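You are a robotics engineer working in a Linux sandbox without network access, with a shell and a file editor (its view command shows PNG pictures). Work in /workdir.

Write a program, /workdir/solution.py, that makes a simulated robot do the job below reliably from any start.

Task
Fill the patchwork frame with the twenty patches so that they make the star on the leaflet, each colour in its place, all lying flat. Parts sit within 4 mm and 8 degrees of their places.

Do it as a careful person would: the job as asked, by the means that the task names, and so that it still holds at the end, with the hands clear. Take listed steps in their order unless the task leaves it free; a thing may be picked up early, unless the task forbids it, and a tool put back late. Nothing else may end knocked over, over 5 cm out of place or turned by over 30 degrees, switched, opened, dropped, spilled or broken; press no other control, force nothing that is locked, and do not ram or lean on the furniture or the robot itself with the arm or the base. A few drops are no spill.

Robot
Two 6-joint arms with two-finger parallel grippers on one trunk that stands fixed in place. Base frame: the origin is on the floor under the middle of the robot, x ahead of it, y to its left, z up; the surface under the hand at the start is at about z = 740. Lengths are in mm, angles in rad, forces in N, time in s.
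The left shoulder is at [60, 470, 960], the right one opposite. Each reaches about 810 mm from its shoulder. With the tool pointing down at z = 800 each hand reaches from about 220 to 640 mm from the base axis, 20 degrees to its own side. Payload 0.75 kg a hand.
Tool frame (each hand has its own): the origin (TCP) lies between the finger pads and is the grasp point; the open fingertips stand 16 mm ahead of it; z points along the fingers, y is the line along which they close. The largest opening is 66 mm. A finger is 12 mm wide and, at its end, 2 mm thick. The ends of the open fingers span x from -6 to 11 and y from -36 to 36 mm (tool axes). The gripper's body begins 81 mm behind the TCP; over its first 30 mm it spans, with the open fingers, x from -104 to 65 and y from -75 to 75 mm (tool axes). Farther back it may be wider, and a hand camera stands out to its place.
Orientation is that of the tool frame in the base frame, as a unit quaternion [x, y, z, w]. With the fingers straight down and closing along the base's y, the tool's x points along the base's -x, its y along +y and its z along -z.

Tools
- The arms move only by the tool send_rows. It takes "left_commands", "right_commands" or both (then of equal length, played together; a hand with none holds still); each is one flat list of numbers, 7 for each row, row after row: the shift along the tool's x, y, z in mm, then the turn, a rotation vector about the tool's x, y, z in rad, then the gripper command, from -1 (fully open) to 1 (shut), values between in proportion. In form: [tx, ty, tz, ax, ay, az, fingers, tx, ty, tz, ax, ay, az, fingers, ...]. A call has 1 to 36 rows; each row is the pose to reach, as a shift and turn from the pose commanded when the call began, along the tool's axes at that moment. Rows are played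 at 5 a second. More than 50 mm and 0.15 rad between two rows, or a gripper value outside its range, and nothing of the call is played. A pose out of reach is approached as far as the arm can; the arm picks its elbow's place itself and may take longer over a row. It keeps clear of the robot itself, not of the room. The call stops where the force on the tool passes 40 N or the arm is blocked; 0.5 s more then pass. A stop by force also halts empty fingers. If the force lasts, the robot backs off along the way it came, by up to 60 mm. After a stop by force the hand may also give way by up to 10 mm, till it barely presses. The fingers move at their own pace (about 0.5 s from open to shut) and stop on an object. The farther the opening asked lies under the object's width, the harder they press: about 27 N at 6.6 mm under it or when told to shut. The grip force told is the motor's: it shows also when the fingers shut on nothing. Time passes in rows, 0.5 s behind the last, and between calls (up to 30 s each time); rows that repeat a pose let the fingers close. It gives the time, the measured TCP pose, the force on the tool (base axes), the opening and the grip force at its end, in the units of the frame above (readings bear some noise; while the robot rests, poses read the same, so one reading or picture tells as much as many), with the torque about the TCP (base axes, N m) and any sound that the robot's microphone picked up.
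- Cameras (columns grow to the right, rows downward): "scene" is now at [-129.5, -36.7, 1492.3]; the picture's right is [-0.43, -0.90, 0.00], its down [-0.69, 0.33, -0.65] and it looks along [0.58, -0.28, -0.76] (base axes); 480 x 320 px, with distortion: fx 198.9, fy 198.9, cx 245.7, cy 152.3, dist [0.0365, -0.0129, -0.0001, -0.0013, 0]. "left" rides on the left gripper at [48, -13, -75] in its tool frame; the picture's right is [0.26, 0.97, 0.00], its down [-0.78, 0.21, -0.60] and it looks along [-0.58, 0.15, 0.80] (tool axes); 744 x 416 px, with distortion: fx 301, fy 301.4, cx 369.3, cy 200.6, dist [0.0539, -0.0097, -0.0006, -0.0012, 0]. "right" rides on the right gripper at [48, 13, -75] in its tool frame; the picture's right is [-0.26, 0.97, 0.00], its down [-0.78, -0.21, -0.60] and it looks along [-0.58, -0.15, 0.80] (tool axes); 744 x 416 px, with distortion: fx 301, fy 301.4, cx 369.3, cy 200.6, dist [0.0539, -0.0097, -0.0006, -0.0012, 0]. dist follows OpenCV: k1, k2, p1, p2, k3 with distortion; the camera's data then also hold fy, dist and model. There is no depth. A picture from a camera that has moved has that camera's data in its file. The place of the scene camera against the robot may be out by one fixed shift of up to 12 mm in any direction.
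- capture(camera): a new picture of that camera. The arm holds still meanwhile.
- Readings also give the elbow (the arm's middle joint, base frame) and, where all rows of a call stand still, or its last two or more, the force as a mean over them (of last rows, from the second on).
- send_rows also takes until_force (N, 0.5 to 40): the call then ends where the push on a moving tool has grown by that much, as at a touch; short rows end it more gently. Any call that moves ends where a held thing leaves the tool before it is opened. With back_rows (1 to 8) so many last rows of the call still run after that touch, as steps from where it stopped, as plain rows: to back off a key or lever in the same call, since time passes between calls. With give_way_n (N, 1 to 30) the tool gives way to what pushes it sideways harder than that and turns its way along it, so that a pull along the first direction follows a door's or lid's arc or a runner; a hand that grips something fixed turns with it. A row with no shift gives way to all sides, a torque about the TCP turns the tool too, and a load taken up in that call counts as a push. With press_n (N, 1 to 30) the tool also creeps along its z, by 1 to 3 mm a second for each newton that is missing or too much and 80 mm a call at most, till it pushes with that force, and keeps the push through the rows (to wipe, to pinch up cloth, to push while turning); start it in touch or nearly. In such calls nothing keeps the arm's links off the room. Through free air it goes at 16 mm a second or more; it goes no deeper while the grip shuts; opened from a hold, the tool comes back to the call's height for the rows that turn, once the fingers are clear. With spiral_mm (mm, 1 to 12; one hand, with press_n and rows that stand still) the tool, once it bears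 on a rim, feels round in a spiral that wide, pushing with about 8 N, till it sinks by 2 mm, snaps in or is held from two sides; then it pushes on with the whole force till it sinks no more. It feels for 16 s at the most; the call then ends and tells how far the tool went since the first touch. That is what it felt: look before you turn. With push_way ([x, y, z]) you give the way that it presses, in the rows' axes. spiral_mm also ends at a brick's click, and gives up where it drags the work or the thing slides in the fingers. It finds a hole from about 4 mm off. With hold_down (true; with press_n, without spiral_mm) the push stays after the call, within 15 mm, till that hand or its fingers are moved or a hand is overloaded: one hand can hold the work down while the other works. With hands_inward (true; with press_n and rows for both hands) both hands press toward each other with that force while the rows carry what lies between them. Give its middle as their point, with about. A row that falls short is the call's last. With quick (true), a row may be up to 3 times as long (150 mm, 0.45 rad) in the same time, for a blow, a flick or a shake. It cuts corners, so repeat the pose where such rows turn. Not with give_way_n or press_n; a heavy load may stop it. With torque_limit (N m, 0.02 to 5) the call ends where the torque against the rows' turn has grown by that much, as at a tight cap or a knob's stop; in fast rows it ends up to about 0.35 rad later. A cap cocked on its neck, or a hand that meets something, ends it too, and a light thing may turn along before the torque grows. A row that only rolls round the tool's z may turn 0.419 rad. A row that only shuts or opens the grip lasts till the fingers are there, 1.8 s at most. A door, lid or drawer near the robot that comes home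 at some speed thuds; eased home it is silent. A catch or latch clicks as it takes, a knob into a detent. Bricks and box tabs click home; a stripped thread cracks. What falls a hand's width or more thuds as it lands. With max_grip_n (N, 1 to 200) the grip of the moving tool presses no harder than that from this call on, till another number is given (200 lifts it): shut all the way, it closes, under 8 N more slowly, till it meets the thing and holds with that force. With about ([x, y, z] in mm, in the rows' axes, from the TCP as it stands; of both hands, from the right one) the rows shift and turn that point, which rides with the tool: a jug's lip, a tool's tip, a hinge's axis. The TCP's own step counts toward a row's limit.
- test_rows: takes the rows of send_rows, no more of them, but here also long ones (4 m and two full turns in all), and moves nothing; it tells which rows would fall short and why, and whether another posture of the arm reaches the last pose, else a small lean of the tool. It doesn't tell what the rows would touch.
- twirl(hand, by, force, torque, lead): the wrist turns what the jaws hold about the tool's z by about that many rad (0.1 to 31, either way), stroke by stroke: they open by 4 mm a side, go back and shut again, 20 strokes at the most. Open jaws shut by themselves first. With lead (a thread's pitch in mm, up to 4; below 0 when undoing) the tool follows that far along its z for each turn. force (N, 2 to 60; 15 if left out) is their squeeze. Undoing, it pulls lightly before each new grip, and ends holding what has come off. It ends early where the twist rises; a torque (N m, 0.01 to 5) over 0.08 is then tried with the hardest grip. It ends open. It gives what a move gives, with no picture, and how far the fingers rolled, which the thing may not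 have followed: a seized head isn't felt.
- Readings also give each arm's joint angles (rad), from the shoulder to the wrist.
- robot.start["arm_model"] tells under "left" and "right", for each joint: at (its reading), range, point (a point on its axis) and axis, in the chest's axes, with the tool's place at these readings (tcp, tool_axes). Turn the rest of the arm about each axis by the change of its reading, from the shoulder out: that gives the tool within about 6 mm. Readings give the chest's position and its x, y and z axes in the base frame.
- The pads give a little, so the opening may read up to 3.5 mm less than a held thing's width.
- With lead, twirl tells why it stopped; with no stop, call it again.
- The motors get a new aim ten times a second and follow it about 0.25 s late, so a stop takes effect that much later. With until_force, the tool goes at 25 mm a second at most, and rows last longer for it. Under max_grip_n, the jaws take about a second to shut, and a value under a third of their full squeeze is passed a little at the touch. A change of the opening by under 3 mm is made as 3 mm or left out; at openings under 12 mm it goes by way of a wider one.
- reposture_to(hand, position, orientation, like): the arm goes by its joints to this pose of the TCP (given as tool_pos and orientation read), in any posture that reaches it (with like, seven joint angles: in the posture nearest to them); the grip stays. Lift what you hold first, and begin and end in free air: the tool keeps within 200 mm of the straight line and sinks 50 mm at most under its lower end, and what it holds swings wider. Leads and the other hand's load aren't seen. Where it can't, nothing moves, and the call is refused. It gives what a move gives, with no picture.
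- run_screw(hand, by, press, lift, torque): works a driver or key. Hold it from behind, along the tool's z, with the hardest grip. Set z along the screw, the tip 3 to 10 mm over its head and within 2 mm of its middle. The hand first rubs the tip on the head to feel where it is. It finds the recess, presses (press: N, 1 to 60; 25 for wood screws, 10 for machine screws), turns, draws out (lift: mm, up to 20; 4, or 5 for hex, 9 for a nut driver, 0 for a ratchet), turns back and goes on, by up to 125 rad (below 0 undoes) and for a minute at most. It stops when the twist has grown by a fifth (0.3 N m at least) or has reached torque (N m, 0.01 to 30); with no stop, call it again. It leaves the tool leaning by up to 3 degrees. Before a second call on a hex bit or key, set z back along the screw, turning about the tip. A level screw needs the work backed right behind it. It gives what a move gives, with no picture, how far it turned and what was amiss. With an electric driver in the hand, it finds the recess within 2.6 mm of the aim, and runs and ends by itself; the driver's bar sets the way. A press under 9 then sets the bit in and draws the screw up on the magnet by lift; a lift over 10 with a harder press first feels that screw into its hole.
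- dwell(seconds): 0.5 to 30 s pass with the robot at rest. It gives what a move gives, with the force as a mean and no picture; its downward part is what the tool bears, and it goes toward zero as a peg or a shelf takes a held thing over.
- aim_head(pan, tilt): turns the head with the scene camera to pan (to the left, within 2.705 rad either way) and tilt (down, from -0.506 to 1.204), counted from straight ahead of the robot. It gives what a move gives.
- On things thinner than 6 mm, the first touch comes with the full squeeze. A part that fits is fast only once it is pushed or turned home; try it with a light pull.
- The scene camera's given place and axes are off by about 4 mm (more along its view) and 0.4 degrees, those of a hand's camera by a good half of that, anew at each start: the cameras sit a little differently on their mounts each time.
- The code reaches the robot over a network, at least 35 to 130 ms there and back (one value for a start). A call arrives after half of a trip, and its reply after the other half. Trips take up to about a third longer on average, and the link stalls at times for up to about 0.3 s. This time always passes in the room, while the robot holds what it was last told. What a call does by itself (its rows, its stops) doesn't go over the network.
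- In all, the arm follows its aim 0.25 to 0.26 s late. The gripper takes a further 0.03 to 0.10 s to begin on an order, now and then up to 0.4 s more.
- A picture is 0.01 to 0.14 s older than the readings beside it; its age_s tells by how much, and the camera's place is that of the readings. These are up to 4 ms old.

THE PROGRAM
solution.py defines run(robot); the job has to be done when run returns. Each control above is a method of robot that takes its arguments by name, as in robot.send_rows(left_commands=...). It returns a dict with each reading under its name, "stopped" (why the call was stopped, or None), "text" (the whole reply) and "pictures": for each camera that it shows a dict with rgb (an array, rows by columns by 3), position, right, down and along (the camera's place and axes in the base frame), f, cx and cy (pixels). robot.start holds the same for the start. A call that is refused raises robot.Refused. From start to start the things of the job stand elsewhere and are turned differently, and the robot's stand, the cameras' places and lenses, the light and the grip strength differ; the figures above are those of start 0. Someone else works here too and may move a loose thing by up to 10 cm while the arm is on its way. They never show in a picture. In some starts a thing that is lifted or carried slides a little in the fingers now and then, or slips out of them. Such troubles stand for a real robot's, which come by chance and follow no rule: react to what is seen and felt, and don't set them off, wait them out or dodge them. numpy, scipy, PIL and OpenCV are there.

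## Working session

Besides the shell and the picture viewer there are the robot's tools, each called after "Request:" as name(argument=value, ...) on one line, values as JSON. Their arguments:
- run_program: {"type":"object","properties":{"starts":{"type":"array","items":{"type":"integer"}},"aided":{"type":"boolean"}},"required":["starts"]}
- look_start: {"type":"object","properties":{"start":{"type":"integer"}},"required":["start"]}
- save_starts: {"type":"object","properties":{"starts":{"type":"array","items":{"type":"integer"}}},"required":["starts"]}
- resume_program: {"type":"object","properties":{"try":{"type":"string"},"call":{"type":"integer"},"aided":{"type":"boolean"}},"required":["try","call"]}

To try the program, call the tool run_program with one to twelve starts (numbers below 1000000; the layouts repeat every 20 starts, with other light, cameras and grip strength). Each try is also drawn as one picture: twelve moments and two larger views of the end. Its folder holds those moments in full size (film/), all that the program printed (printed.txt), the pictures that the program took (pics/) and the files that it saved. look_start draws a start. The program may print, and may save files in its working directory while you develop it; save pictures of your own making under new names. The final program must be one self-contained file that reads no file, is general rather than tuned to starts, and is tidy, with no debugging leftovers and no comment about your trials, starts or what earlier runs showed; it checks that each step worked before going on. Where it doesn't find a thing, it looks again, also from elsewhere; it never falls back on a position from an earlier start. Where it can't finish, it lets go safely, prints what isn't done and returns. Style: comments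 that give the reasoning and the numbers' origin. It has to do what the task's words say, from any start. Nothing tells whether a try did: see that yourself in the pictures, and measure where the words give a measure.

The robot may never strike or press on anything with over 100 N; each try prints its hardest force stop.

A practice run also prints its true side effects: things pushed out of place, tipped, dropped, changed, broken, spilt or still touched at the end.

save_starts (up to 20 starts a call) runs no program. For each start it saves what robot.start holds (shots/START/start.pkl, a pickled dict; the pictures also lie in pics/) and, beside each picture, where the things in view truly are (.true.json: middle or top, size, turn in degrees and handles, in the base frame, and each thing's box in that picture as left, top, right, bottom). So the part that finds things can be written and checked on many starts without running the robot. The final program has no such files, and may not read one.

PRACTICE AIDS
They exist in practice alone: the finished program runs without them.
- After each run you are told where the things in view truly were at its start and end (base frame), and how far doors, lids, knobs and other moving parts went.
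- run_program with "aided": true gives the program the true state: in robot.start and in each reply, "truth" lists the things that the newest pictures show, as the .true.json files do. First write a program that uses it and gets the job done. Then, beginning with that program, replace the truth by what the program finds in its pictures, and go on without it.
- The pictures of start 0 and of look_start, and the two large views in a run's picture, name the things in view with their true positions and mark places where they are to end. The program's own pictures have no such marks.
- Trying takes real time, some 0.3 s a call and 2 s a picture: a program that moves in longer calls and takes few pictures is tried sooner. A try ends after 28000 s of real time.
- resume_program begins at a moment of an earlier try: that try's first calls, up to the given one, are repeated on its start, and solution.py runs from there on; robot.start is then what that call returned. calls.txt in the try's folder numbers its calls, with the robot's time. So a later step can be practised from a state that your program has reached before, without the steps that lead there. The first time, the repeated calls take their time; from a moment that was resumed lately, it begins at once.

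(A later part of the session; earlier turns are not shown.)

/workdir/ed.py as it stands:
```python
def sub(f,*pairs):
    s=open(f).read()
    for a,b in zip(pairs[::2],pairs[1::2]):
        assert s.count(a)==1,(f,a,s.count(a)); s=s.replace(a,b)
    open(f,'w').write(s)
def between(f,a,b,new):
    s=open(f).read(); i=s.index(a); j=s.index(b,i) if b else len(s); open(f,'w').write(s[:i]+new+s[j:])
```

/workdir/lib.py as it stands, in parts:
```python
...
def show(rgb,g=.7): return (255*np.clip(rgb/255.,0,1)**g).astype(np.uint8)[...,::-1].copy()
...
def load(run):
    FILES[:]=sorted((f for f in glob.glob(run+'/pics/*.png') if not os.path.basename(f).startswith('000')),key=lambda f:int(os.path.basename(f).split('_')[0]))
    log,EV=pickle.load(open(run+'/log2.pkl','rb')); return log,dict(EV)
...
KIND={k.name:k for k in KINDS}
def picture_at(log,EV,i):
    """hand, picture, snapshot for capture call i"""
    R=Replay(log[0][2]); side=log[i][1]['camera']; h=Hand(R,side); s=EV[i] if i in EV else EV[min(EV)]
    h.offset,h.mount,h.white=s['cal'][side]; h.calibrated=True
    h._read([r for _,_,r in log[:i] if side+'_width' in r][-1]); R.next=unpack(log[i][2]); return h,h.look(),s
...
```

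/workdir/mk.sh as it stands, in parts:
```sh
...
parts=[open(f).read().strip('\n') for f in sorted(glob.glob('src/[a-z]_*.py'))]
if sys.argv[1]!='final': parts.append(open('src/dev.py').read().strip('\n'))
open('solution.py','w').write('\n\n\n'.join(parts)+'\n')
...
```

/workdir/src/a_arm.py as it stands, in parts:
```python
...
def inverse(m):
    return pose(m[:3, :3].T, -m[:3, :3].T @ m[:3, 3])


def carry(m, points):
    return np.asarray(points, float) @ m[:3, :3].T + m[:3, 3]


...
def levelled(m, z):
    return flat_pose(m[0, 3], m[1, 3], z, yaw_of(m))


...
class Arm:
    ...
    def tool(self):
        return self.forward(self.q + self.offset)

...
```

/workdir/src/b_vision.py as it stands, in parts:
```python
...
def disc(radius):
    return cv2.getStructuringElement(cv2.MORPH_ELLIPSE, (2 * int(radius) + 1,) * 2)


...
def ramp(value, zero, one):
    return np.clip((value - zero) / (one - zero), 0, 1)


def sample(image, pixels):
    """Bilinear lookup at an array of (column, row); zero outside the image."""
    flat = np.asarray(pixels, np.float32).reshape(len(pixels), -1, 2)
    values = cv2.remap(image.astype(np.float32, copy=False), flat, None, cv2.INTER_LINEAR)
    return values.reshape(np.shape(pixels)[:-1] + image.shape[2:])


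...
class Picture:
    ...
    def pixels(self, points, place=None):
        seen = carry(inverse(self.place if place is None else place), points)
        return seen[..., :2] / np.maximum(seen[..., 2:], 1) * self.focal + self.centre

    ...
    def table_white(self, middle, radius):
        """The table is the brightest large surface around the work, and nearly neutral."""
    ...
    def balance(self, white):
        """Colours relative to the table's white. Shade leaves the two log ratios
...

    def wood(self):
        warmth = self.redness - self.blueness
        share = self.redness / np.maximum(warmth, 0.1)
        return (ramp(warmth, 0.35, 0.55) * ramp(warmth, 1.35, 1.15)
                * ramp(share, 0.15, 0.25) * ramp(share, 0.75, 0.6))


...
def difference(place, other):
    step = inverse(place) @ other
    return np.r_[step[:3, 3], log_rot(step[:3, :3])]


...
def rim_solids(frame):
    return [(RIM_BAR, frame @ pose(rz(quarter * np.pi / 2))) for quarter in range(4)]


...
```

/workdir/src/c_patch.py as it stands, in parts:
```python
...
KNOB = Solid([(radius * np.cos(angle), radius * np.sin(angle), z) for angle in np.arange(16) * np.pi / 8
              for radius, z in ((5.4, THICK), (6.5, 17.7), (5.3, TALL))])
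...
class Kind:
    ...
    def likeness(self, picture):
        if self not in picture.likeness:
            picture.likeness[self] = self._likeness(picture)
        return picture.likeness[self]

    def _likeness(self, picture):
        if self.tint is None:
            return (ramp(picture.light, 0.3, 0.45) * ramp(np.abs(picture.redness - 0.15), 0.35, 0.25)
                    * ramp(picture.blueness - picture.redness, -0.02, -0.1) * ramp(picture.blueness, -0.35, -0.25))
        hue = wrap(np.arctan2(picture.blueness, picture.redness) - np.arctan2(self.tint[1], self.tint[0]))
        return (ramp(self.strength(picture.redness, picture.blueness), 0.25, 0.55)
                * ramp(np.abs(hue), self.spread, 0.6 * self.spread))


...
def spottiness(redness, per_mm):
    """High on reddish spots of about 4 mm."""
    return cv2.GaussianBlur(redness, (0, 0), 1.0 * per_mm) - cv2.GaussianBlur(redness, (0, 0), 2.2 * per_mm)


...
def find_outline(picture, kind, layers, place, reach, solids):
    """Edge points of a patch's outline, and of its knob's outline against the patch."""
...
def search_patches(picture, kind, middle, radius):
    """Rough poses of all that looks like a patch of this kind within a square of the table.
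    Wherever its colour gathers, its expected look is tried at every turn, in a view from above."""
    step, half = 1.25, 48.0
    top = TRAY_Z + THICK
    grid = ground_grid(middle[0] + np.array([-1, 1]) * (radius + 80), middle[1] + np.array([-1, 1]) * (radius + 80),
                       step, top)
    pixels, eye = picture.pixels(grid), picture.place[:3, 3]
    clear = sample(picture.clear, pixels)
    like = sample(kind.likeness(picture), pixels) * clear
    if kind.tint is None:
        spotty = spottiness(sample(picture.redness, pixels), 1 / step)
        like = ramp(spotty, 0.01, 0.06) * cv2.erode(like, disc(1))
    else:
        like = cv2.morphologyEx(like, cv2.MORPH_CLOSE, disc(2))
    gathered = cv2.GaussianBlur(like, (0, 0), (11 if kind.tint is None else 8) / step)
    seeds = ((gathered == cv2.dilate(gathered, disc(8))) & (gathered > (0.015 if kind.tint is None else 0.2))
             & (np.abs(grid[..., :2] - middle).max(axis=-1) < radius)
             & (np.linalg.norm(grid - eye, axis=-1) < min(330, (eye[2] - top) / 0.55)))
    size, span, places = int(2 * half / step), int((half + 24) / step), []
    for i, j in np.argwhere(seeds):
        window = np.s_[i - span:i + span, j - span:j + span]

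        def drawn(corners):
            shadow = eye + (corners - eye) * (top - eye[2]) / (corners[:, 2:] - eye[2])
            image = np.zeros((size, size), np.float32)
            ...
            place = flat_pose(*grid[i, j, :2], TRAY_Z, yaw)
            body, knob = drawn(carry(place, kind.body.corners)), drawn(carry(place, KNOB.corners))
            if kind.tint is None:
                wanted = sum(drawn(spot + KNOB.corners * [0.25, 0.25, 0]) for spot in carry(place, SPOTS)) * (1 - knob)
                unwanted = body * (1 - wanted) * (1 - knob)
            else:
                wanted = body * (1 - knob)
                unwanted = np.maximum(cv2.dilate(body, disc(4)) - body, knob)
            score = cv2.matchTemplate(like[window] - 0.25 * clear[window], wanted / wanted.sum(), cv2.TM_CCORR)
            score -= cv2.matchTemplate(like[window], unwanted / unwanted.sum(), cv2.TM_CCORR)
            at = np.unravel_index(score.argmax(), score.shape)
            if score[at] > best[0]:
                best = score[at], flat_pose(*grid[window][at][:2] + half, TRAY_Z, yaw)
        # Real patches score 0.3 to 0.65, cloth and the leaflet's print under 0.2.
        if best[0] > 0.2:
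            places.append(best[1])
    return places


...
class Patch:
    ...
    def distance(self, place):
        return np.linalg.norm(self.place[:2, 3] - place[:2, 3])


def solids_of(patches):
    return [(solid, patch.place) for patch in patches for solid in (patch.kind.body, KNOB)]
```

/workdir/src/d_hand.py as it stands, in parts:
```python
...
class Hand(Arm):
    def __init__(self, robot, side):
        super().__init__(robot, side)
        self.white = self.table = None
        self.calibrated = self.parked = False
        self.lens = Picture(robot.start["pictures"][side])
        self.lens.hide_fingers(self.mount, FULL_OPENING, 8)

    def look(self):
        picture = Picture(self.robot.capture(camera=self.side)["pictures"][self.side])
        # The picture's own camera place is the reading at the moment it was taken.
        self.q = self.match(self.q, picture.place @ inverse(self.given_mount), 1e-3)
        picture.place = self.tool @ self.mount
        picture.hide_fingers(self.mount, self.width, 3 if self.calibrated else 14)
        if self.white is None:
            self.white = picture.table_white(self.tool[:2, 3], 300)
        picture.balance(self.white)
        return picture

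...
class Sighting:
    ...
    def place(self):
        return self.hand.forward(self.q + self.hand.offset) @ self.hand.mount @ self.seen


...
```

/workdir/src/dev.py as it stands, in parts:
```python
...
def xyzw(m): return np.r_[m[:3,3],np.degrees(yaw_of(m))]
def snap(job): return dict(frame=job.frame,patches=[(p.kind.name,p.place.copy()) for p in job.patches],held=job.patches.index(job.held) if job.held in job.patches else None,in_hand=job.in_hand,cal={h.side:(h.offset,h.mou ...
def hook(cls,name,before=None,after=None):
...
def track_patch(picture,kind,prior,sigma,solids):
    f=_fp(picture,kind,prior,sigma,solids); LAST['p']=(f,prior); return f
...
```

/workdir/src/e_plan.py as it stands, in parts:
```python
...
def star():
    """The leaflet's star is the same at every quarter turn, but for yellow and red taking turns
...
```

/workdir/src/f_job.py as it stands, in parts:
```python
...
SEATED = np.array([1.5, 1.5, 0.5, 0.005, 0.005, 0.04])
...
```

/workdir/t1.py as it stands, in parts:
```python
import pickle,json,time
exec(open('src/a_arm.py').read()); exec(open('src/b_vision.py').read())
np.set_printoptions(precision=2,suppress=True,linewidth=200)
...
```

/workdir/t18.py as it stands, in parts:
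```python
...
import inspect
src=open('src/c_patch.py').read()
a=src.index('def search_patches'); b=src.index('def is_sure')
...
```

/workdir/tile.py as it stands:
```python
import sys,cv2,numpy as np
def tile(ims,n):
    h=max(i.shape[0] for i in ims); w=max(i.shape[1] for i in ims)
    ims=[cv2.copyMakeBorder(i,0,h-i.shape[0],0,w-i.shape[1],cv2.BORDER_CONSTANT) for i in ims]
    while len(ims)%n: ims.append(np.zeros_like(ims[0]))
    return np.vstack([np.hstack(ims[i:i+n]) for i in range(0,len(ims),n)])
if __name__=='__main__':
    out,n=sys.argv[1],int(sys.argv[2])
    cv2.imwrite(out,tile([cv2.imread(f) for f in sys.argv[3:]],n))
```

```bash
cd /workdir && python3 - <<'E'
from ed import *
sub('src/c_patch.py','''            return (ramp(picture.light, 0.3, 0.45) * ramp(np.abs(picture.redness - 0.15), 0.35, 0.25)
                    * ramp(picture.blueness - picture.redness, -0.02, -0.1) * ramp(picture.blueness, -0.35, -0.25))
''','''            return picture.pale() * ramp(picture.blueness - picture.redness, -0.02, -0.1)
''','''    like = sample(kind.likeness(picture), pixels) * clear
    if kind.tint is None:
        spotty = spottiness(sample(picture.redness, pixels), 1 / step)
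        like = ramp(spotty, 0.01, 0.06) * cv2.erode(like, disc(1))
    else:
        like = cv2.morphologyEx(like, cv2.MORPH_CLOSE, disc(2))
''','''    if kind.tint is None:
        spotty = spottiness(sample(picture.redness, pixels), 1 / step)
        like = ramp(spotty, 0.008, 0.04) * cv2.erode(sample(picture.pale(), pixels) * clear, disc(1))
        support = like
    else:
        like = cv2.morphologyEx(sample(kind.likeness(picture), pixels) * clear, cv2.MORPH_CLOSE, disc(2))
        support = like - 0.25 * clear
''','''cv2.matchTemplate(like[window] - 0.25 * clear[window], wanted''','''cv2.matchTemplate(support[window], wanted''',
'''        # Real patches score 0.3 to 0.65, cloth and the leaflet's print under 0.2.''','''        # Patches score 0.3 to 0.7, cloth and the leaflet's print mostly under 0.2.''')
sub('src/b_vision.py','''    def wood(self):''','''    def pale(self):
        """White, cream, or the cream cloth's pink spots."""
        return (ramp(self.light, 0.3, 0.45) * ramp(np.abs(self.redness - 0.15), 0.35, 0.25)
                * ramp(self.blueness - self.redness, 0.04, 0) * ramp(self.blueness, -0.35, -0.25))

    def wood(self):''')
sub('src/d_hand.py','''        self.white = self.table = None
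''','''        self.table, self.whites = None, []
''','''        if self.white is None:
            self.white = picture.table_white(self.tool[:2, 3], 300)
        picture.balance(self.white)
''','''        # The views from high up, before calibration, show enough of the table to tell its white.
        if not self.calibrated:
            self.whites.append(picture.table_white(self.tool[:2, 3], 300))
        picture.balance(np.median(self.whites, axis=0))
''')
sub('src/dev.py','(h.offset,h.mount,h.white)','(h.offset,h.mount,np.median(h.whites,axis=0))')
sub('lib.py',"h.offset,h.mount,h.white=s['cal'][side]; h.calibrated=True","h.offset,h.mount,h.white=s['cal'][side]; h.whites=[h.white]; h.calibrated=True")
E
grep -nE 'MOVE|LAID|nspect|!!' runs/014_start2/dev.txt | cut -c1-190 | tail -62
```

```text
224: 363   712 == MOVE right blue [ 284.2 -392.9  744.   -83.6] -> cell 17 [ 433.  -207.4  748.2  179.1] grip 112 lean 8 cost 0.7
239: 382   744    LAID off packed [0.6 0.7 0.1] 0.2 deg
240: 382   744 == MOVE right pink [354.3 119.1 744.   -8.8] -> cell 13 [ 352.4 -124.6  747.9  179.2] grip -98 lean 25 cost 2.5
254: 401   778    LAID off packed [1.2 0.6 0.2] -1.5 deg
255: 401   778 == MOVE right blue [290.7 126.5 744.   84.3] -> cell 12 [ 351.6 -181.9  748.    89. ] grip 180 lean 20 cost 2.6
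275: 426   820    LAID off packed [ 1.1 -0.6  0.3] -0.0 deg
276: 426   820 == MOVE left pink [299.4 212.8 744.  179.3] -> spot [270. -20. 740. 180.] grip -15 lean -8 cost 3.5
283: 441   852 == MOVE right pink [270.8 -19.1 739.8 179.9] -> cell 18 [ 375.  -206.4  747.7  -90.9] grip 128 lean -0 cost 0.1
300: 464   895    LAID off packed [ 0.3 -0.3  0.1] 0.1 deg
301: 464   895 == MOVE right yellow [277.7  56.5 744.   81. ] -> cell 4 [ 426.  -133.4  747.6   -1. ] grip -0 lean -8 cost 0.2
313: 480   922    LAID off packed [ 1.  -0.1 -0.2] -0.2 deg
314: 480   922 == MOVE right yellow [351.4  48.1 744.   77.5] -> cell 14 [ 383.8 -174.7  747.8  179.2] grip 180 lean 8 cost 0.4
328: 498   953    LAID off packed [ 1.2 -0.1 -0.1] -0.1 deg
329: 498   953 == MOVE right red [ 276.4 -296.2  744.    -2.5] -> cell 9 [ 384.5 -132.7  748.    89. ] grip 38 lean 8 cost 0.5
349: 521   990    LAID off packed [ 0.3 -1.1  0.4] -0.0 deg
350: 521   990 == MOVE right red [ 289.4 -473.2  744.     2.7] -> cell 19 [ 425.5 -174.7  747.7   -1. ] grip -0 lean 8 cost 0.7
370: 545  1030    LAID off packed [ 0.1  0.7 -0.2] 0.1 deg
371: 545  1030 == MOVE right blue [ 434.6 -208.   748.   179.2] -> cell 17 [ 432.9 -207.2  747.9  179. ] grip -0 lean -0 cost 0.0
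382: 559  1054    LAID off packed [0.1 1.3 0.3] 0.1 deg
414: 566  1069 inspect False 1.0/0 0.9/0 2.4/1 3.9/1 1.7/0 0.9/0 1.2/0 1.0/0 1.4/0 0.4/0 1.4/0 1.8/0 1.8/0 1.4/1 1.3/0 1.3/1 1.9/0 0.8/0 1.6/0 0.8/0
415: 566  1069 == MOVE right pink [ 459.9 -184.5  747.4    0.6] -> cell 3 [ 457.7 -183.3  747.8   -0.8] grip -0 lean -0 cost 0.0
427: 580  1088    LAID off packed [-1.5  0.2  0.4] -0.2 deg
454: 586  1096 inspect False 0.9/0 0.7/0 1.4/1 0.3/0 1.6/0 0.5/0 1.1/0 0.8/0 1.2/0 0.9/0 0.7/0 1.2/0 1.9/0 0.7/1 1.6/0 1.1/0 1.0/1 0.7/0 3.5/2 2.0/1
455: 586  1096 == MOVE right blue [ 354.  -182.8  748.    88.6] -> cell 12 [ 352.5 -181.4  747.9   88.9] grip 60 lean -8 cost 0.2
466: 599  1118    LAID off packed [4.1 3.6 0. ] 0.2 deg
467: 599  1118 == MOVE right blue [ 355.8 -178.1  747.9   89.1] -> cell 12 [ 351.6 -181.7  747.9   89. ] grip 60 lean -8 cost 0.2
478: 612  1136    LAID off packed [ 3.5 -0.1 -0. ] -0.1 deg
508: 616  1146 inspect False 1.0/0 1.0/0 1.3/1 2.7/0 2.0/1 0.4/0 1.2/0 1.3/1 1.3/0 1.7/1 1.3/0 1.1/0 4.3/1 0.4/1 3.5/0 0.9/0 1.8/0 0.5/0 1.7/0 2.3/0
509: 616  1146 == MOVE right yellow [ 388.3 -173.1  747.5  179.4] -> cell 14 [ 384.  -174.1  747.9  179.1] grip -0 lean -0 cost 0.0
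519: 629  1168    LAID off packed [ 1.7 -0.  -0. ] 0.2 deg
520: 629  1168 == MOVE right red [ 427.7 -173.2  747.5   -0.5] -> cell 19 [ 425.3 -174.9  747.6   -1. ] grip -0 lean -0 cost 0.0
533: 645  1195    LAID off packed [-0.7  0.9 -0.1] 0.0 deg
534: 645  1195 == MOVE right pink [ 459.5 -183.6  747.7   -1.5] -> cell 3 [ 457.5 -183.4  747.7   -1. ] grip -0 lean -0 cost 0.0
545: 658  1213    LAID off packed [0.1 1.  0.1] -0.1 deg
546: 658  1213 == MOVE right blue [ 357.1 -182.6  747.7   90.6] -> cell 12 [ 351.7 -181.8  747.7   89.1] grip 60 lean -8 cost 0.2
557: 671  1236    LAID off packed [ 2.9 -1.5 -0.2] 0.6 deg
558: 671  1236 == MOVE right yellow [ 388.  -172.5  747.4  179. ] -> cell 14 [ 383.8 -172.9  747.3  178.8] grip -0 lean -0 cost 0.0
567: 682  1252    LAID off packed [ 1.6  0.5 -0.2] 0.1 deg
568: 682  1252 == MOVE right red [ 428.1 -172.4  747.7   -0.7] -> cell 19 [ 425.9 -174.7  747.9   -1. ] grip -0 lean -0 cost 0.0
581: 698  1278    LAID off packed [-0.1  0.8 -0.2] 0.5 deg
612: 702  1285 inspect False 0.9/0 1.9/0 0.9/0 3.1/1 1.9/0 0.4/0 0.9/0 0.7/1 1.1/0 1.7/1 1.4/0 1.2/0 2.4/1 0.5/1 1.2/0 0.9/0 1.8/0 0.8/0 1.7/0 0.6/1
613: 702  1285 == MOVE right pink [ 459.8 -182.2  747.7   -0.4] -> cell 3 [ 458.  -183.4  747.5   -0.9] grip -0 lean -0 cost 0.0
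623: 714  1301    LAID off packed [-0.8  0.8  0.4] -0.8 deg
649: 718  1307 inspect False 0.9/0 2.0/0 0.9/0 0.9/1 1.5/0 0.5/0 1.0/0 0.8/0 1.1/0 1.1/1 1.3/0 1.2/0 2.0/0 0.4/1 2.4/1 1.0/0 1.2/0 0.5/0 3.3/2 1.2/1
650: 718  1307 == MOVE right blue [ 353.9 -182.5  748.    89.1] -> cell 12 [ 351.4 -181.4  747.9   88.8] grip 60 lean -8 cost 0.2
661: 731  1329    LAID off packed [ 3.9 -0.1  0. ] -0.4 deg
692: 735  1339 inspect False 1.0/0 2.7/1 0.8/0 2.1/0 1.6/0 0.5/0 0.6/0 1.3/0 1.1/0 1.7/1 1.4/0 0.9/0 3.7/1 0.3/1 2.5/0 0.7/0 1.7/1 0.5/1 1.4/1 1.3/0
693: 735  1339 == MOVE right blue [ 356.7 -182.3  748.    89.7] -> cell 12 [ 352.  -181.4  748.    89.1] grip 60 lean -8 cost 0.2
704: 748  1362    LAID off packed [4.2 1.1 0.1] 0.7 deg
705: 748  1362 == MOVE right yellow [ 389.9 -172.8  747.8  179.2] -> cell 14 [ 384.7 -174.6  748.1  179. ] grip -0 lean -0 cost 0.0
716: 761  1381    LAID off packed [1.9 1.3 0. ] 0.1 deg
717: 761  1381 == MOVE right red [ 429.1 -172.5  747.6   -1.2] -> cell 19 [ 425.1 -174.7  747.7   -0.9] grip -0 lean -0 cost 0.0
727: 774  1404    LAID off packed [0.3 0.1 0.1] -0.5 deg
728: 774  1404 == MOVE right pink [ 461.  -182.4  747.8   -2.2] -> cell 3 [ 457.8 -183.   747.9   -0.9] grip -0 lean -0 cost 0.0
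739: 787  1421    LAID off packed [-0.8  0.8 -0.1] 0.5 deg
740: 787  1421 == MOVE right cream [ 469.8 -151.8  747.8   -0.9] -> cell 1 [ 469.5 -154.8  747.8   -1. ] grip -0 lean -0 cost 0.0
754: 803  1443    LAID off packed [-1.8 -0.6  0.6] -2.5 deg
755: 803  1443 == MOVE right blue [ 357.3 -181.6  747.7   90.4] -> cell 12 [ 353.2 -182.7  747.6   89.6] grip 60 lean -8 cost 0.2
767: 817  1466    LAID off packed [ 4.  -0.4 -0.2] 0.2 deg
768: 817  1466 == MOVE right yellow [ 388.6 -171.1  747.3  178.1] -> cell 14 [ 384.4 -172.8  747.3  178.8] grip -0 lean -0 cost 0.0
777: 828  1482    LAID off packed [ 1.1  1.  -0.1] -0.4 deg
808: 833  1493 inspect True 0.9/0 0.7/0 1.2/1 2.7/1 1.2/1 0.4/0 1.2/0 0.8/1 1.0/0 1.9/1 1.4/0 1.1/0 2.5/0 0.4/1 1.4/0 1.1/0 1.7/0 0.7/0 1.3/0 2.2/0
```

```bash
cd /workdir && sed -n '455,478p;693,704p' runs/014_start2/dev.txt | cut -c1-170; export OMP_NUM_THREADS=1 OPENBLAS_NUM_THREADS=1; python3 - <<'E'
import pickle
log,EV=pickle.load(open('runs/014_start2/log2.pkl','rb'))
for i in range(586,613):
    n,kw,r=log[i]
    print(i,n,len(kw.get('right_commands',[]))//7,r.get('right_tool_pos'),r.get('right_force'),r.get('right_width'))
E
```

```text
 586  1096 == MOVE right blue [ 354.  -182.8  748.    88.6] -> cell 12 [ 352.5 -181.4  747.9   88.9] grip 60 lean -8 cost 0.2
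 588  1103    refit blue  True 0.94/32 d[ 0.8  1.5  0.1 -0.   0.  -0.2]
 590  1106       nudge [1.8 1.  0.9] -> [-0.6  0.3  1.2] -0.2 True
 591  1108       nudge [-0.6  0.3 13.2] -> [-0.3  0.3  2. ] 0.1 False
 592  1110       nudge [-0.3  0.3  2. ] -> [0.6 0.4 0.1] 0.0 False
 593  1111    picked width 11.2 [ 5.3  0.  30.1]
 595  1113    frame 0.51/21 d[-0.5 -0.1  0.   0.   0.   0.1]
 595  1113    refit blue held True 0.80/18 d[-2.   2.5 -0.  -0.   0.   0.2]
 596  1115       nudge [-2.4 -3.6  0.4] -> [ 0.1  0.1 -0.5] -0.3 True
 599  1118    frame 0.68/56 d[-0.4 -0.1 -0.1 -0.  -0.  -0. ]
 599  1118    refit blue  True 0.87/40 d[ 0.1 -0.2  0.  -0.  -0.   0. ]
 599  1118    LAID off packed [4.1 3.6 0. ] 0.2 deg
 599  1118 == MOVE right blue [ 355.8 -178.1  747.9   89.1] -> cell 12 [ 351.6 -181.7  747.9   89. ] grip 60 lean -8 cost 0.2
 601  1121    refit blue  True 0.90/44 d[ 0.2  0.  -0.2 -0.1 -0.1 -0.7]
 603  1125       nudge [-1.6  0.3 12. ] -> [0.5 0.4 0.5] -0.0 False
 604  1126    picked width 11.2 [ 5.2  0.  30.3]
 606  1128    frame 0.72/41 d[ 1.1  0.3  0.1 -0.1  0.  -0.4]
 606  1128    refit blue held True 0.89/11 d[ 1.5  1.5  0.1 -0.   0.  -0.4]
 607  1130       nudge [1.9 5.2 1.3] -> [-0.5 -0.7 -0.7] -0.0 True
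 608  1131       nudge [-0.5 -0.7 -0.7] -> [-0.6 -0.7 -0.6] -0.2 True
 609  1132       nudge [-0.6 -0.7 -0.6] -> [ 0.2  0.2 -0.4] -0.3 True
 612  1136    frame 0.60/59 d[-0.4 -0.2 -0.  -0.   0.   0.2]
 612  1136    refit blue  True 0.98/34 d[-0.1 -0.1  0.   0.   0.   0.1]
 612  1136    LAID off packed [ 3.5 -0.1 -0. ] -0.1 deg
 735  1339 == MOVE right blue [ 356.7 -182.3  748.    89.7] -> cell 12 [ 352.  -181.4  748.    89.1] grip 60 lean -8 cost 0.2
 737  1346    refit blue  True 0.83/34 d[ 1.   0.9 -0.2 -0.  -0.  -1.3]
 739  1351       nudge [-0.1  0.2 13.3] -> [-0.1  0.4 -1.1] 0.2 False
 740  1352       nudge [-0.1  0.4 -1.1] -> [0.3 0.2 0.6] -0.1 False
 741  1354    picked width 11.2 [ 4.7  0.  30.4]
 743  1355    frame 0.67/30 d[ 0.  -0.2 -0.  -0.   0.  -0.1]
 743  1355    refit blue held True 1.00/13 d[ 1.1  0.9  0.1 -0.   0.  -0.4]
 744  1357       nudge [4.6 2.7 0.7] -> [0.8 1.5 0.9] -0.4 True
 745  1358       nudge [0.8 1.5 0.9] -> [-0.  -0.1  0.7] 0.3 True
 748  1362    frame 0.68/58 d[ 0.2 -0.7  0.1 -0.   0.  -0. ]
 748  1362    refit blue  True 0.70/48 d[-0.  -0.1  0.1 -0.  -0.   0. ]
 748  1362    LAID off packed [4.2 1.1 0.1] 0.7 deg
586 capture 0 None None None
587 send_rows 28 [354.4, -177.8, 817.6] [-2.4, -1.7, -1.3] 22.7
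588 capture 0 None None None
589 send_rows 7 [357.3, -175.0, 793.5] [1.8, 0.3, -1.1] 22.7
590 send_rows 4 [355.0, -175.6, 793.8] [0.4, 0.8, -0.4] 22.7
591 send_rows 7 [355.5, -175.7, 782.5] [-1.3, -0.6, -0.1] 22.7
592 send_rows 4 [356.3, -175.6, 780.6] [0.9, 0.5, -1.3] 22.7
593 send_rows 3 [355.5, -176.1, 780.6] [-1.5, -0.2, -0.1] 11.2
594 send_rows 4 [355.9, -176.3, 782.0] [-0.3, -0.1, -0.2] 11.2
595 capture 0 None None None
596 send_rows 5 [359.1, -172.8, 781.2] [-0.2, -0.9, -0.3] 11.2
597 send_rows 3 [358.7, -172.9, 781.4] [-0.4, -0.2, -0.6] 23.2
598 send_rows 8 [358.9, -172.5, 819.0] [0.9, 0.7, -0.5] 23.2
599 capture 0 None None None
600 send_rows 4 [358.7, -172.4, 817.4] [1.2, 0.4, -0.1] 23.2
601 capture 0 None None None
602 send_rows 7 [357.1, -171.5, 792.3] [-0.4, -0.7, -0.3] 23.2
603 send_rows 7 [359.3, -171.5, 780.8] [1.7, 0.6, 0.2] 23.2
604 send_rows 3 [358.4, -172.1, 780.6] [-0.4, -1.3, -0.1] 11.2
605 send_rows 4 [359.4, -170.6, 783.2] [1.2, 1.4, -1.2] 11.2
606 capture 0 None None None
607 send_rows 5 [357.9, -176.5, 781.1] [0.6, -0.8, -0.9] 11.2
608 send_rows 4 [357.8, -176.5, 781.2] [-2.5, -2.6, 0.6] 11.2
609 send_rows 4 [358.5, -175.7, 781.4] [1.0, 0.3, -0.1] 11.2
610 send_rows 3 [358.6, -175.6, 781.5] [-0.8, -0.5, -0.1] 23.2
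611 send_rows 8 [358.0, -175.9, 817.2] [-0.3, -0.9, -0.6] 23.2
612 capture 0 None None None
```

```bash
cd /workdir && cat sh.py t8.py; export OMP_NUM_THREADS=1 OPENBLAS_NUM_THREADS=1; python3 sh.py runs/014_start2 588 595 599 737 743 748
```

```text
from lib import *
log,EV=load(sys.argv[1]); a=sys.argv[2:]; m=True
if a[0]=='-n': m=False; a=a[1:]
ims=[shot(log,EV,int(i),m) for i in a]
cv2.imwrite('v/a.png',tile(ims,2) if len(ims)<=6 else cv2.resize(tile(ims,3),None,fx=.72,fy=.72,interpolation=cv2.INTER_AREA))
from lib import *
run=sys.argv[1]; log,EV=load(run)
ims=[]
for i in map(int,sys.argv[2:]):
    h,p,s=picture_at(log,EV,i); P=[Patch(KIND[n],pl) for n,pl in s['patches']]
    if s['held'] is not None: P[s['held']].place=h.tool@s['in_hand']
    q=min(P,key=lambda q:q.distance(h.tool@pose(position=GRIP_POINT))); held=s['held'] is not None
    sol=solids_of([o for o in P if o is not q and o.distance(q.place)<75])+rim_solids(s['frame'])
    f=fit_patch(p,q.kind,q.place,GRIPPED if held else LYING,(10,6,3) if held else (14,8,4,3),sol)
    print(i,q.kind.name,held,'%.2f/%d'%(f.share,f.hits),difference(q.place,f.place)*[1,1,1,57,57,57])
    c=p.pixels(f.place[:3,3]+[0,0,10]); S=2.6; o=c-np.array([372,208])/S
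    im=cv2.warpAffine(show(p.colour*230),np.array([[S,0,-o[0]*S],[0,S,-o[1]*S]]),(744,416),flags=cv2.INTER_CUBIC)
    for so in (q.kind.body,KNOB): cv2.polylines(im,[cv2.convexHull(((p.pixels(carry(f.place,so.corners))-o)*S*16).astype(np.int32))],True,(255,255,0),1,cv2.LINE_AA,4)
    ms=[find_outline(p,q.kind,np.dstack([p.colour,q.kind.likeness(p)]),f.place,3,sol)]
    if q.kind is CREAM: ms.append(find_spots(p,f.place,3,[(KNOB,f.place),*sol]))
    for pts,found,nrm,w,l in ms:
        if not len(pts): continue
        miss=((found-p.pixels(carry(f.place,pts)))*nrm).sum(1); print('    looked',l,'found',len(pts),'hits',(abs(miss)<1.2).sum(),np.round(miss[::3],1))
        for u,m in zip(found,miss): cv2.circle(im,tuple(((u-o)*S).astype(int)),2,(0,0,255) if abs(m)>1.2 else (255,0,0),-1)
    cv2.putText(im,str(i),(8,20),0,.6,(0,0,255),2); ims.append(im)
cv2.imwrite('v/a.png',tile(ims[:6],2))
```

View /workdir/v/a.png

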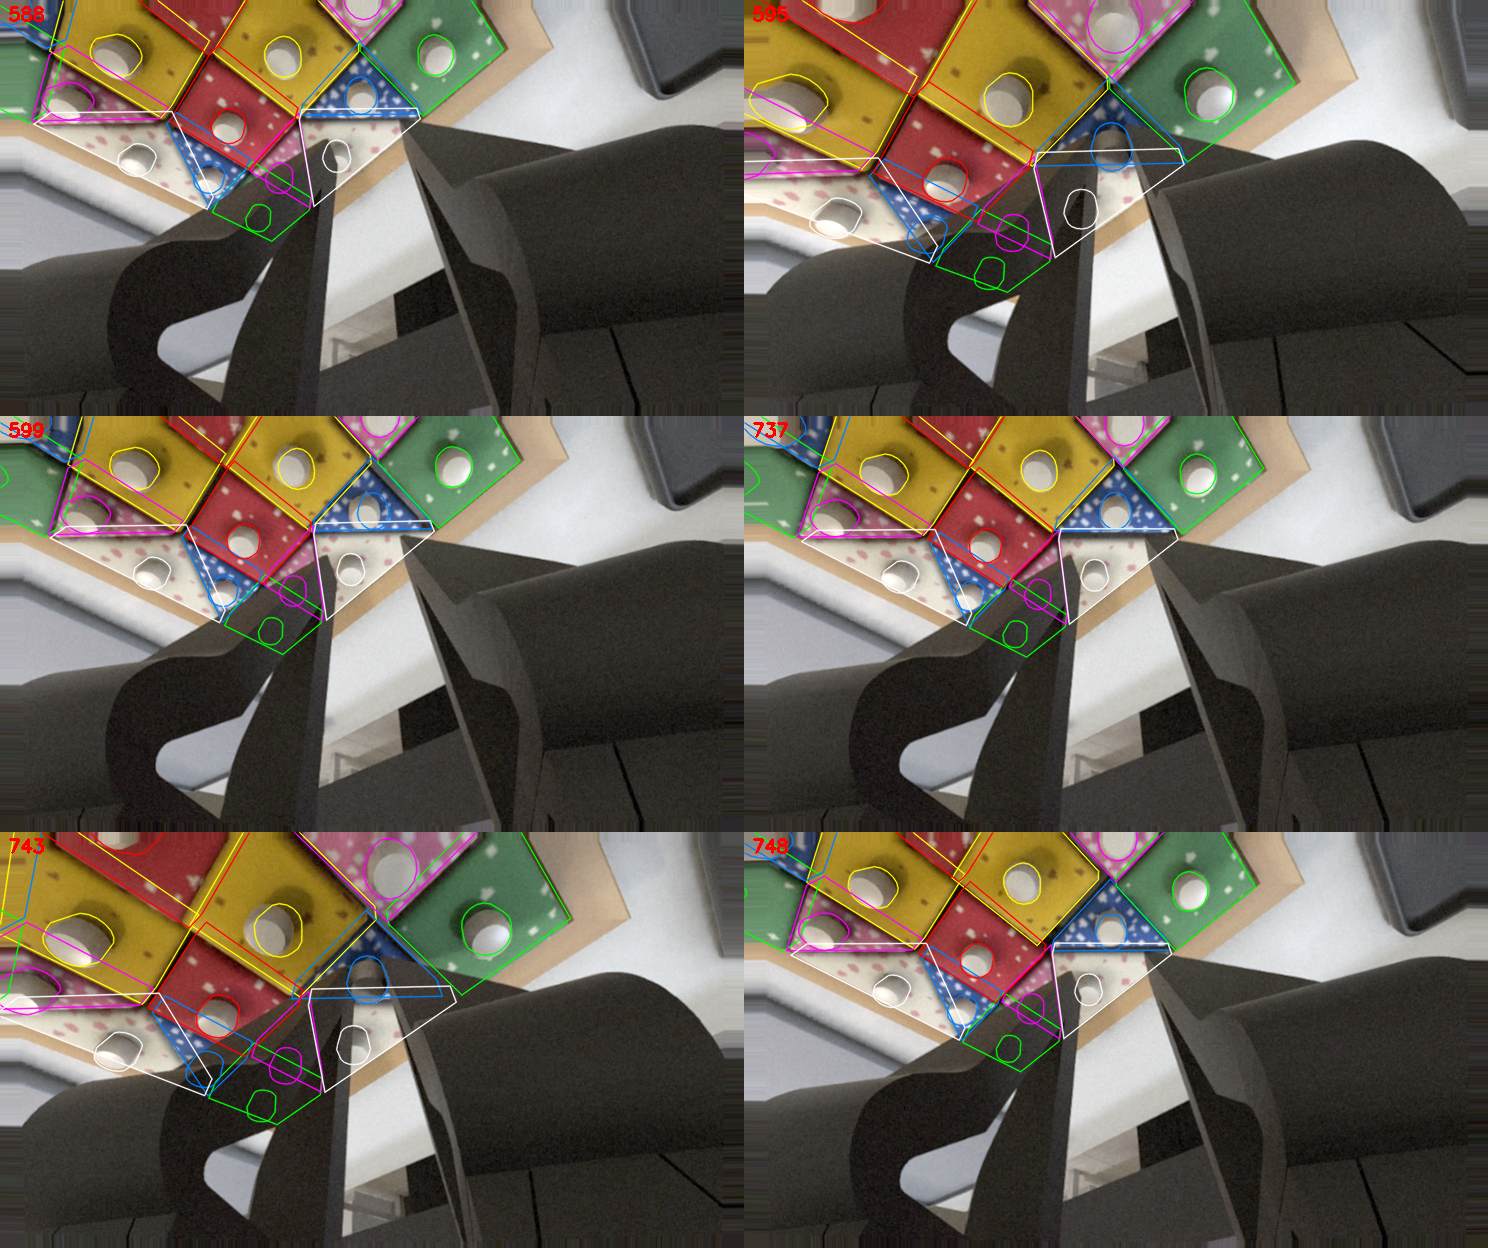

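```bash
cd /workdir && export OMP_NUM_THREADS=1 OPENBLAS_NUM_THREADS=1; python3 t8.py runs/014_start2 737 743 748 612 2>&1 | cut -c1-200; python3 - <<'E'
from lib import *
log,EV=load('runs/014_start2'); c=star()[12]
for i in (737,743,748,750,612,613):
    if i not in EV: continue
    s=EV[i]; 
    for n,pl in s['patches']:
        d=inverse(s['frame'])@pl
        if n=='blue' and np.linalg.norm((d-c.place)[:2,3])<9: print(i,(d-c.place)[:3,3],s['frame'][:3,3],c.place[:2,3],c.packed[:2,3])
E
```

```text
737 blue False 0.80/32 [ 0.81  0.73  0.    0.01 -0.02 -1.05]
    looked 27.5 found 46 hits 31 [ 0.2 -0.  -0.1  0.6 -0.1 -1.8 -2.1 -2.2 -2.6 -0.9 -0.3  0.3 -0.8  0.9 -0.9 -1.5]
743 blue True 1.00/14 [ 1.06  0.94  0.1  -0.02  0.02 -0.54]
    looked 4.699999999999999 found 13 hits 12 [ 0.3 -0.3  0.4 -1.3  0.2]
748 blue False 0.80/35 [-1.3  -1.56 -0.04  0.01 -0.    0.52]
    looked 32.5 found 49 hits 34 [ 0.1 -0.1 -0.2  0.5  0.1 -0.2 -2.8 -3.2 -2.9 -2.2  0.4  0.3  0.3 -0.7  1.  -0.7 -1.2]
612 blue False 0.98/34 [-1.12 -1.69 -0.01  0.01  0.    0.3 ]
    looked 24.3 found 34 hits 33 [ 0.2 -0.1 -0.4  0.2 -0.3  0.2  0.2  0.1 -0.6  0.6 -0.6 -1.1]
737 [ 3.41 -1.42  0.06] [ 405.47 -153.38  747.88] [-51.72 -28.28] [-53.02 -28.78]
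743 [ 2.49 -0.46 -0.26] [ 405.47 -153.38  747.88] [-51.72 -28.28] [-53.02 -28.78]
748 [-0.02 -0.13 -0.01] [ 405.49 -153.54  747.96] [-51.72 -28.28] [-53.02 -28.78]
750 [2.85 0.63 0.05] [ 405.72 -154.25  748.06] [-51.72 -28.28] [-53.02 -28.78]
612 [ 0.21  0.21 -0.07] [ 406.23 -153.58  748.08] [-51.72 -28.28] [-53.02 -28.78]
```

View /workdir/v/a.png

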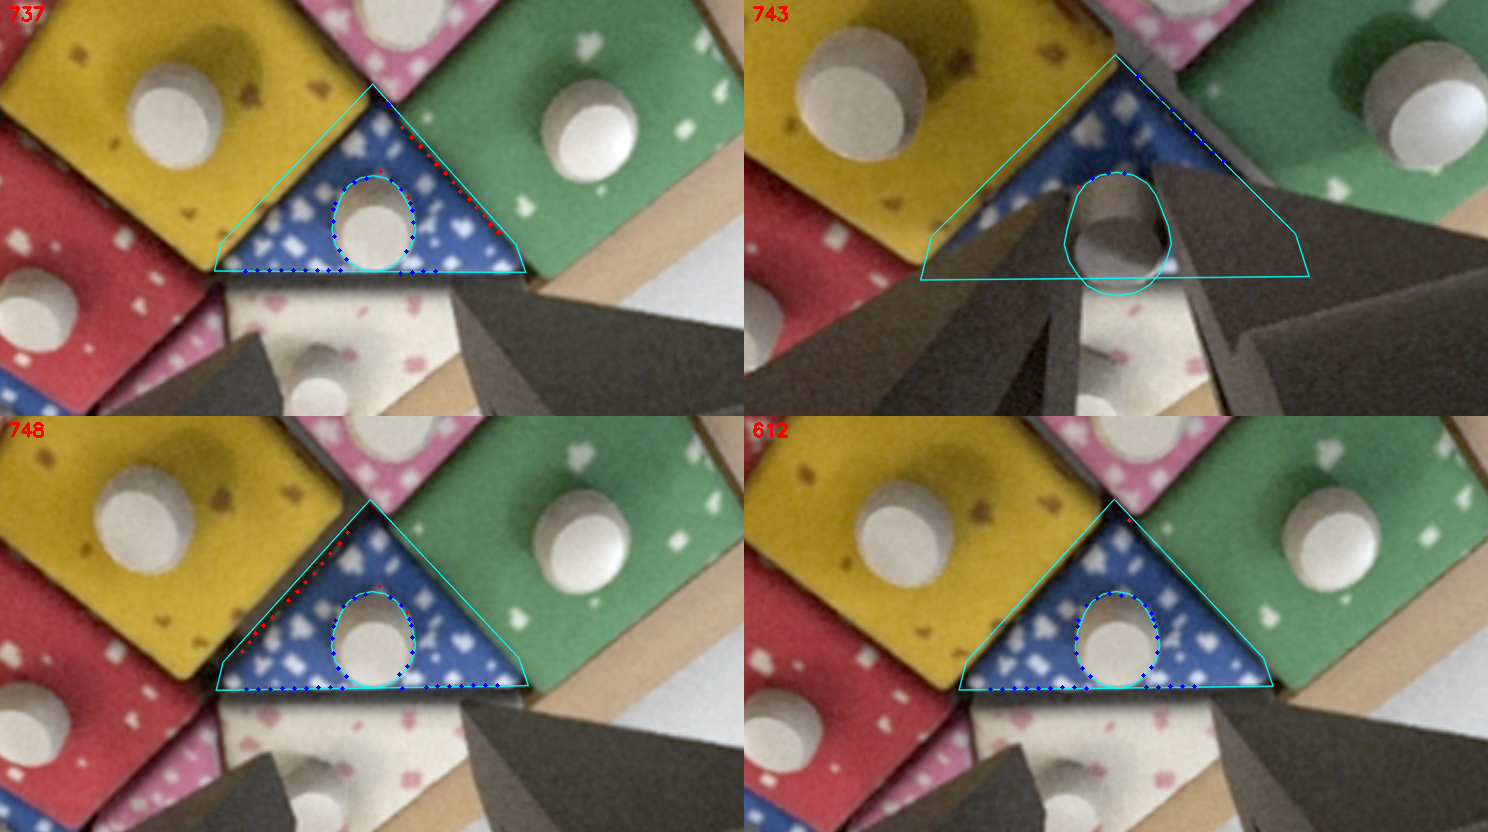

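```bash
cd /workdir && cat > t20.py <<'E'
from lib import *
import re
# when do seated patches shift?
cells=star()
for run in sys.argv[1:]:
    log,EV=load(run); moves=[(int(l.split()[0]),l) for l in open(run+'/dev.txt') if 'MOVE' in l]
    last={}; print('#',run); stop=[int(l.split()[0]) for l in open(run+'/dev.txt') if 'INSPECT' in l]; stop=stop[0]+9 if stop else 1e9
    for i in sorted(EV):
        if i>stop: break
        s=EV[i]
        for k,(n,pl) in enumerate(s['patches']):
            if k==s['held']: continue
            d=inverse(s['frame'])@pl
            for ci,c in enumerate(cells):
                if c.kind.name==n and np.linalg.norm((d-c.place)[:2,3])<8:
                    v=(d-c.place)[:2,3]
                    if ci in last and np.linalg.norm(v-last[ci])>1.2 and np.linalg.norm(v)>2:
                        m=[l for j,l in moves if j<prev][-1]
                        print(prev,'cell',ci,n,last[ci].round(1),'->',v.round(1),'packed',(c.packed-c.place)[:2,3],'|',re.sub(r'\[.*?\]','',m[19:]).strip())
                    last[ci]=v
        prev=i
E
export OMP_NUM_THREADS=1 OPENBLAS_NUM_THREADS=1; python3 t20.py runs/014_start[2346] runs/013_start2; grep -h inspect runs/014_start[346]/dev.txt runs/013_*/dev.txt
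```

```text
# runs/014_start2
498 cell 12 blue [ 0.2 -1.2] -> [ 1.6 -1.5] packed [-1.3 -0.5] | right yellow  -> cell 14  grip 180 lean 8 cost 0.4
532 cell 18 pink [-0.2 -1.8] -> [-1.7 -3.3] packed [-0.5 -1.3] | right red  -> cell 19  grip -0 lean 8 cost 0.7
555 cell 18 pink [-1.6 -3.2] -> [-1.6 -1.7] packed [-0.5 -1.3] | right blue  -> cell 17  grip -0 lean -0 cost 0.0
562 cell 3 pink [ 2.5 -0.9] -> [ 3.5 -1.7] packed [ 1.3 -0.5] | right blue  -> cell 17  grip -0 lean -0 cost 0.0
# runs/014_start3
553 cell 3 pink [1.6 0.9] -> [-0.3  2.9] packed [ 1.3 -0.5] | left yellow  -> cell 4  grip -75 lean 25 cost 2.5
580 cell 3 pink [-0.3  2.9] -> [3.6 0.2] packed [ 1.3 -0.5] | left yellow  -> cell 14  grip -75 lean 25 cost 3.4
580 cell 17 blue [-0.1 -0.9] -> [ 0.8 -2.2] packed [ 0.5 -1.3] | left yellow  -> cell 14  grip -75 lean 25 cost 3.4
# runs/014_start4
606 cell 14 yellow [-1.8 -2.3] -> [-3.  -1.9] packed [-0.7 -0.7] | right yellow  -> cell 4  grip -38 lean -15 cost 0.7
614 cell 18 pink [-0.4 -1.6] -> [-1.7 -3.2] packed [-0.5 -1.3] | right yellow  -> cell 14  grip -0 lean -0 cost 0.0
# runs/014_start6
448 cell 1 cream [0.8 0.9] -> [1.1 2.3] packed [0.7 0. ] | right pink  -> cell 3  grip -128 lean -0 cost 0.1
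530 cell 2 blue [1.  0.7] -> [1.9 1.7] packed [1.3 0.5] | right blue  -> cell 2  grip -38 lean 8 cost 0.6
586 cell 3 pink [0.8 0.9] -> [1.1 2.2] packed [ 1.3 -0.5] | right red  -> cell 19  grip -0 lean 8 cost 0.4
599 cell 3 pink [1.1 2.2] -> [3.1 1.1] packed [ 1.3 -0.5] | right red  -> cell 19  grip -0 lean 8 cost 0.4
611 cell 3 pink [ 1.1 -0.6] -> [-1.  2.] packed [ 1.3 -0.5] | right pink  -> cell 3  grip -0 lean -8 cost 0.2
# runs/013_start2
 586  1214 inspect False 1.2/0 1.5/0 2.0/0 3.6/0 1.8/0 0.8/0 1.5/0 1.9/0 1.6/1 1.3/0 0.7/0 0.9/0 0.7/0 1.6/0 0.9/1 0.4/0 0.8/0 2.3/1 2.4/1 0.1/0
 609  1263 inspect True 1.1/0 1.8/0 1.7/0 0.9/1 1.8/0 0.9/0 1.7/1 2.2/0 1.4/1 1.6/0 0.9/0 1.2/0 0.9/0 2.7/1 1.1/0 0.8/0 1.1/0 0.6/1 1.4/1 0.1/0
 624  1252 inspect True 1.6/0 1.2/0 0.5/0 1.6/0 0.3/0 1.6/0 0.5/1 1.7/0 1.5/1 1.7/0 0.8/0 2.1/0 1.7/0 2.4/1 0.9/0 0.9/1 0.7/0 1.8/0 2.5/0 1.3/1
 635  1307 inspect True 1.5/0 2.2/0 2.5/0 2.3/0 2.2/0 1.0/0 0.9/0 1.9/0 2.6/0 2.1/0 0.9/0 1.1/0 1.3/0 1.8/1 0.9/0 0.4/0 0.6/0 1.2/1 0.8/1 1.5/0
1195  2249 inspect False 2.1/0 2.7/0 3.7/0 2.0/1 2.3/1 1.9/0 0.4/1 1.8/1 2.8/0 2.8/1 2.1/0 1.7/0 0.8/0 3.2/0 0.9/0 0.8/0 1.1/0 1.4/0 0.9/0 3.5/1
```

```bash
cd /workdir && cat > t21.py <<'E'
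from lib import *
# refit of the patch in a cell: run call cell ...
cells=star(); a=sys.argv[1:]; ims=[]
for run,i,ci in zip(a[::3],map(int,a[1::3]),map(int,a[2::3])):
    log,EV=load('runs/'+run); h,p,s=picture_at(log,EV,i); P=[Patch(KIND[n],pl) for n,pl in s['patches']]
    nxt=EV[min(k for k in EV if k>i)]; fr=nxt['frame']
    for q in P:
        if np.abs((inverse(s['frame'])@q.place)[:2,3]).max()<80: q.place=fr@inverse(s['frame'])@q.place
    if s['held'] is not None: P[s['held']].place=h.tool@s['in_hand']
    q=min(P,key=lambda q:q.distance(fr@cells[ci].place)); prior=levelled(q.place,fr[2,3])
    sol=solids_of([o for o in P if o is not q and o.distance(q.place)<75])+rim_solids(fr)
    f=track_patch(p,q.kind,prior,SEATED,sol)
    print(i,q.kind.name,'%.2f/%d'%(f.share,f.hits),difference(prior,f.place)*[1,1,1,57,57,57],np.sqrt(np.diag(f.covariance))[:2])
    c=p.pixels(f.place[:3,3]+[0,0,10]); S=3; o=c-np.array([248,208])/S
    im=cv2.warpAffine(show(p.colour*230),np.array([[S,0,-o[0]*S],[0,S,-o[1]*S]]),(496,416),flags=cv2.INTER_CUBIC)
    for so in (q.kind.body,KNOB): cv2.polylines(im,[cv2.convexHull(((p.pixels(carry(f.place,so.corners))-o)*S*16).astype(np.int32))],True,(255,255,0),1,cv2.LINE_AA,4)
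    pts,found,nrm,w,l=find_outline(p,q.kind,np.dstack([p.colour,q.kind.likeness(p)]),f.place,3,sol)
    miss=((found-p.pixels(carry(f.place,pts)))*nrm).sum(1)
    for u,m in zip(found,miss): cv2.circle(im,tuple(((u-o)*S).astype(int)),2,(0,0,255) if abs(m)>1.2 else (255,0,0),-1)
    cv2.putText(im,str(i),(8,20),0,.6,(0,0,255),2); ims.append(im)
cv2.imwrite('v/a.png',tile(ims[:6],3))
E
export OMP_NUM_THREADS=1 OPENBLAS_NUM_THREADS=1; python3 t21.py 014_start3 553 3 014_start3 580 3 014_start6 586 3 014_start6 599 3 014_start2 532 18 014_start2 562 3
```

```text
553 pink 0.65/29 [-1.9   2.03  0.    0.   -0.   -0.16] [0.29 0.47]
580 pink 0.79/35 [ 1.43 -2.05  0.14  0.02 -0.   -1.79] [0.81 0.32]
586 pink 0.65/32 [ 0.32  1.24 -0.02 -0.   -0.01 -0.31] [0.32 0.39]
599 pink 0.65/30 [ 2.01 -1.03  0.    0.01 -0.01  0.92] [0.46 0.45]
532 pink 0.75/26 [ 1.49 -1.46 -0.04  0.01 -0.01  0.19] [0.31 0.31]
562 pink 0.80/38 [ 0.87 -0.81 -0.13 -0.   -0.    0.15] [0.5  0.21]
```

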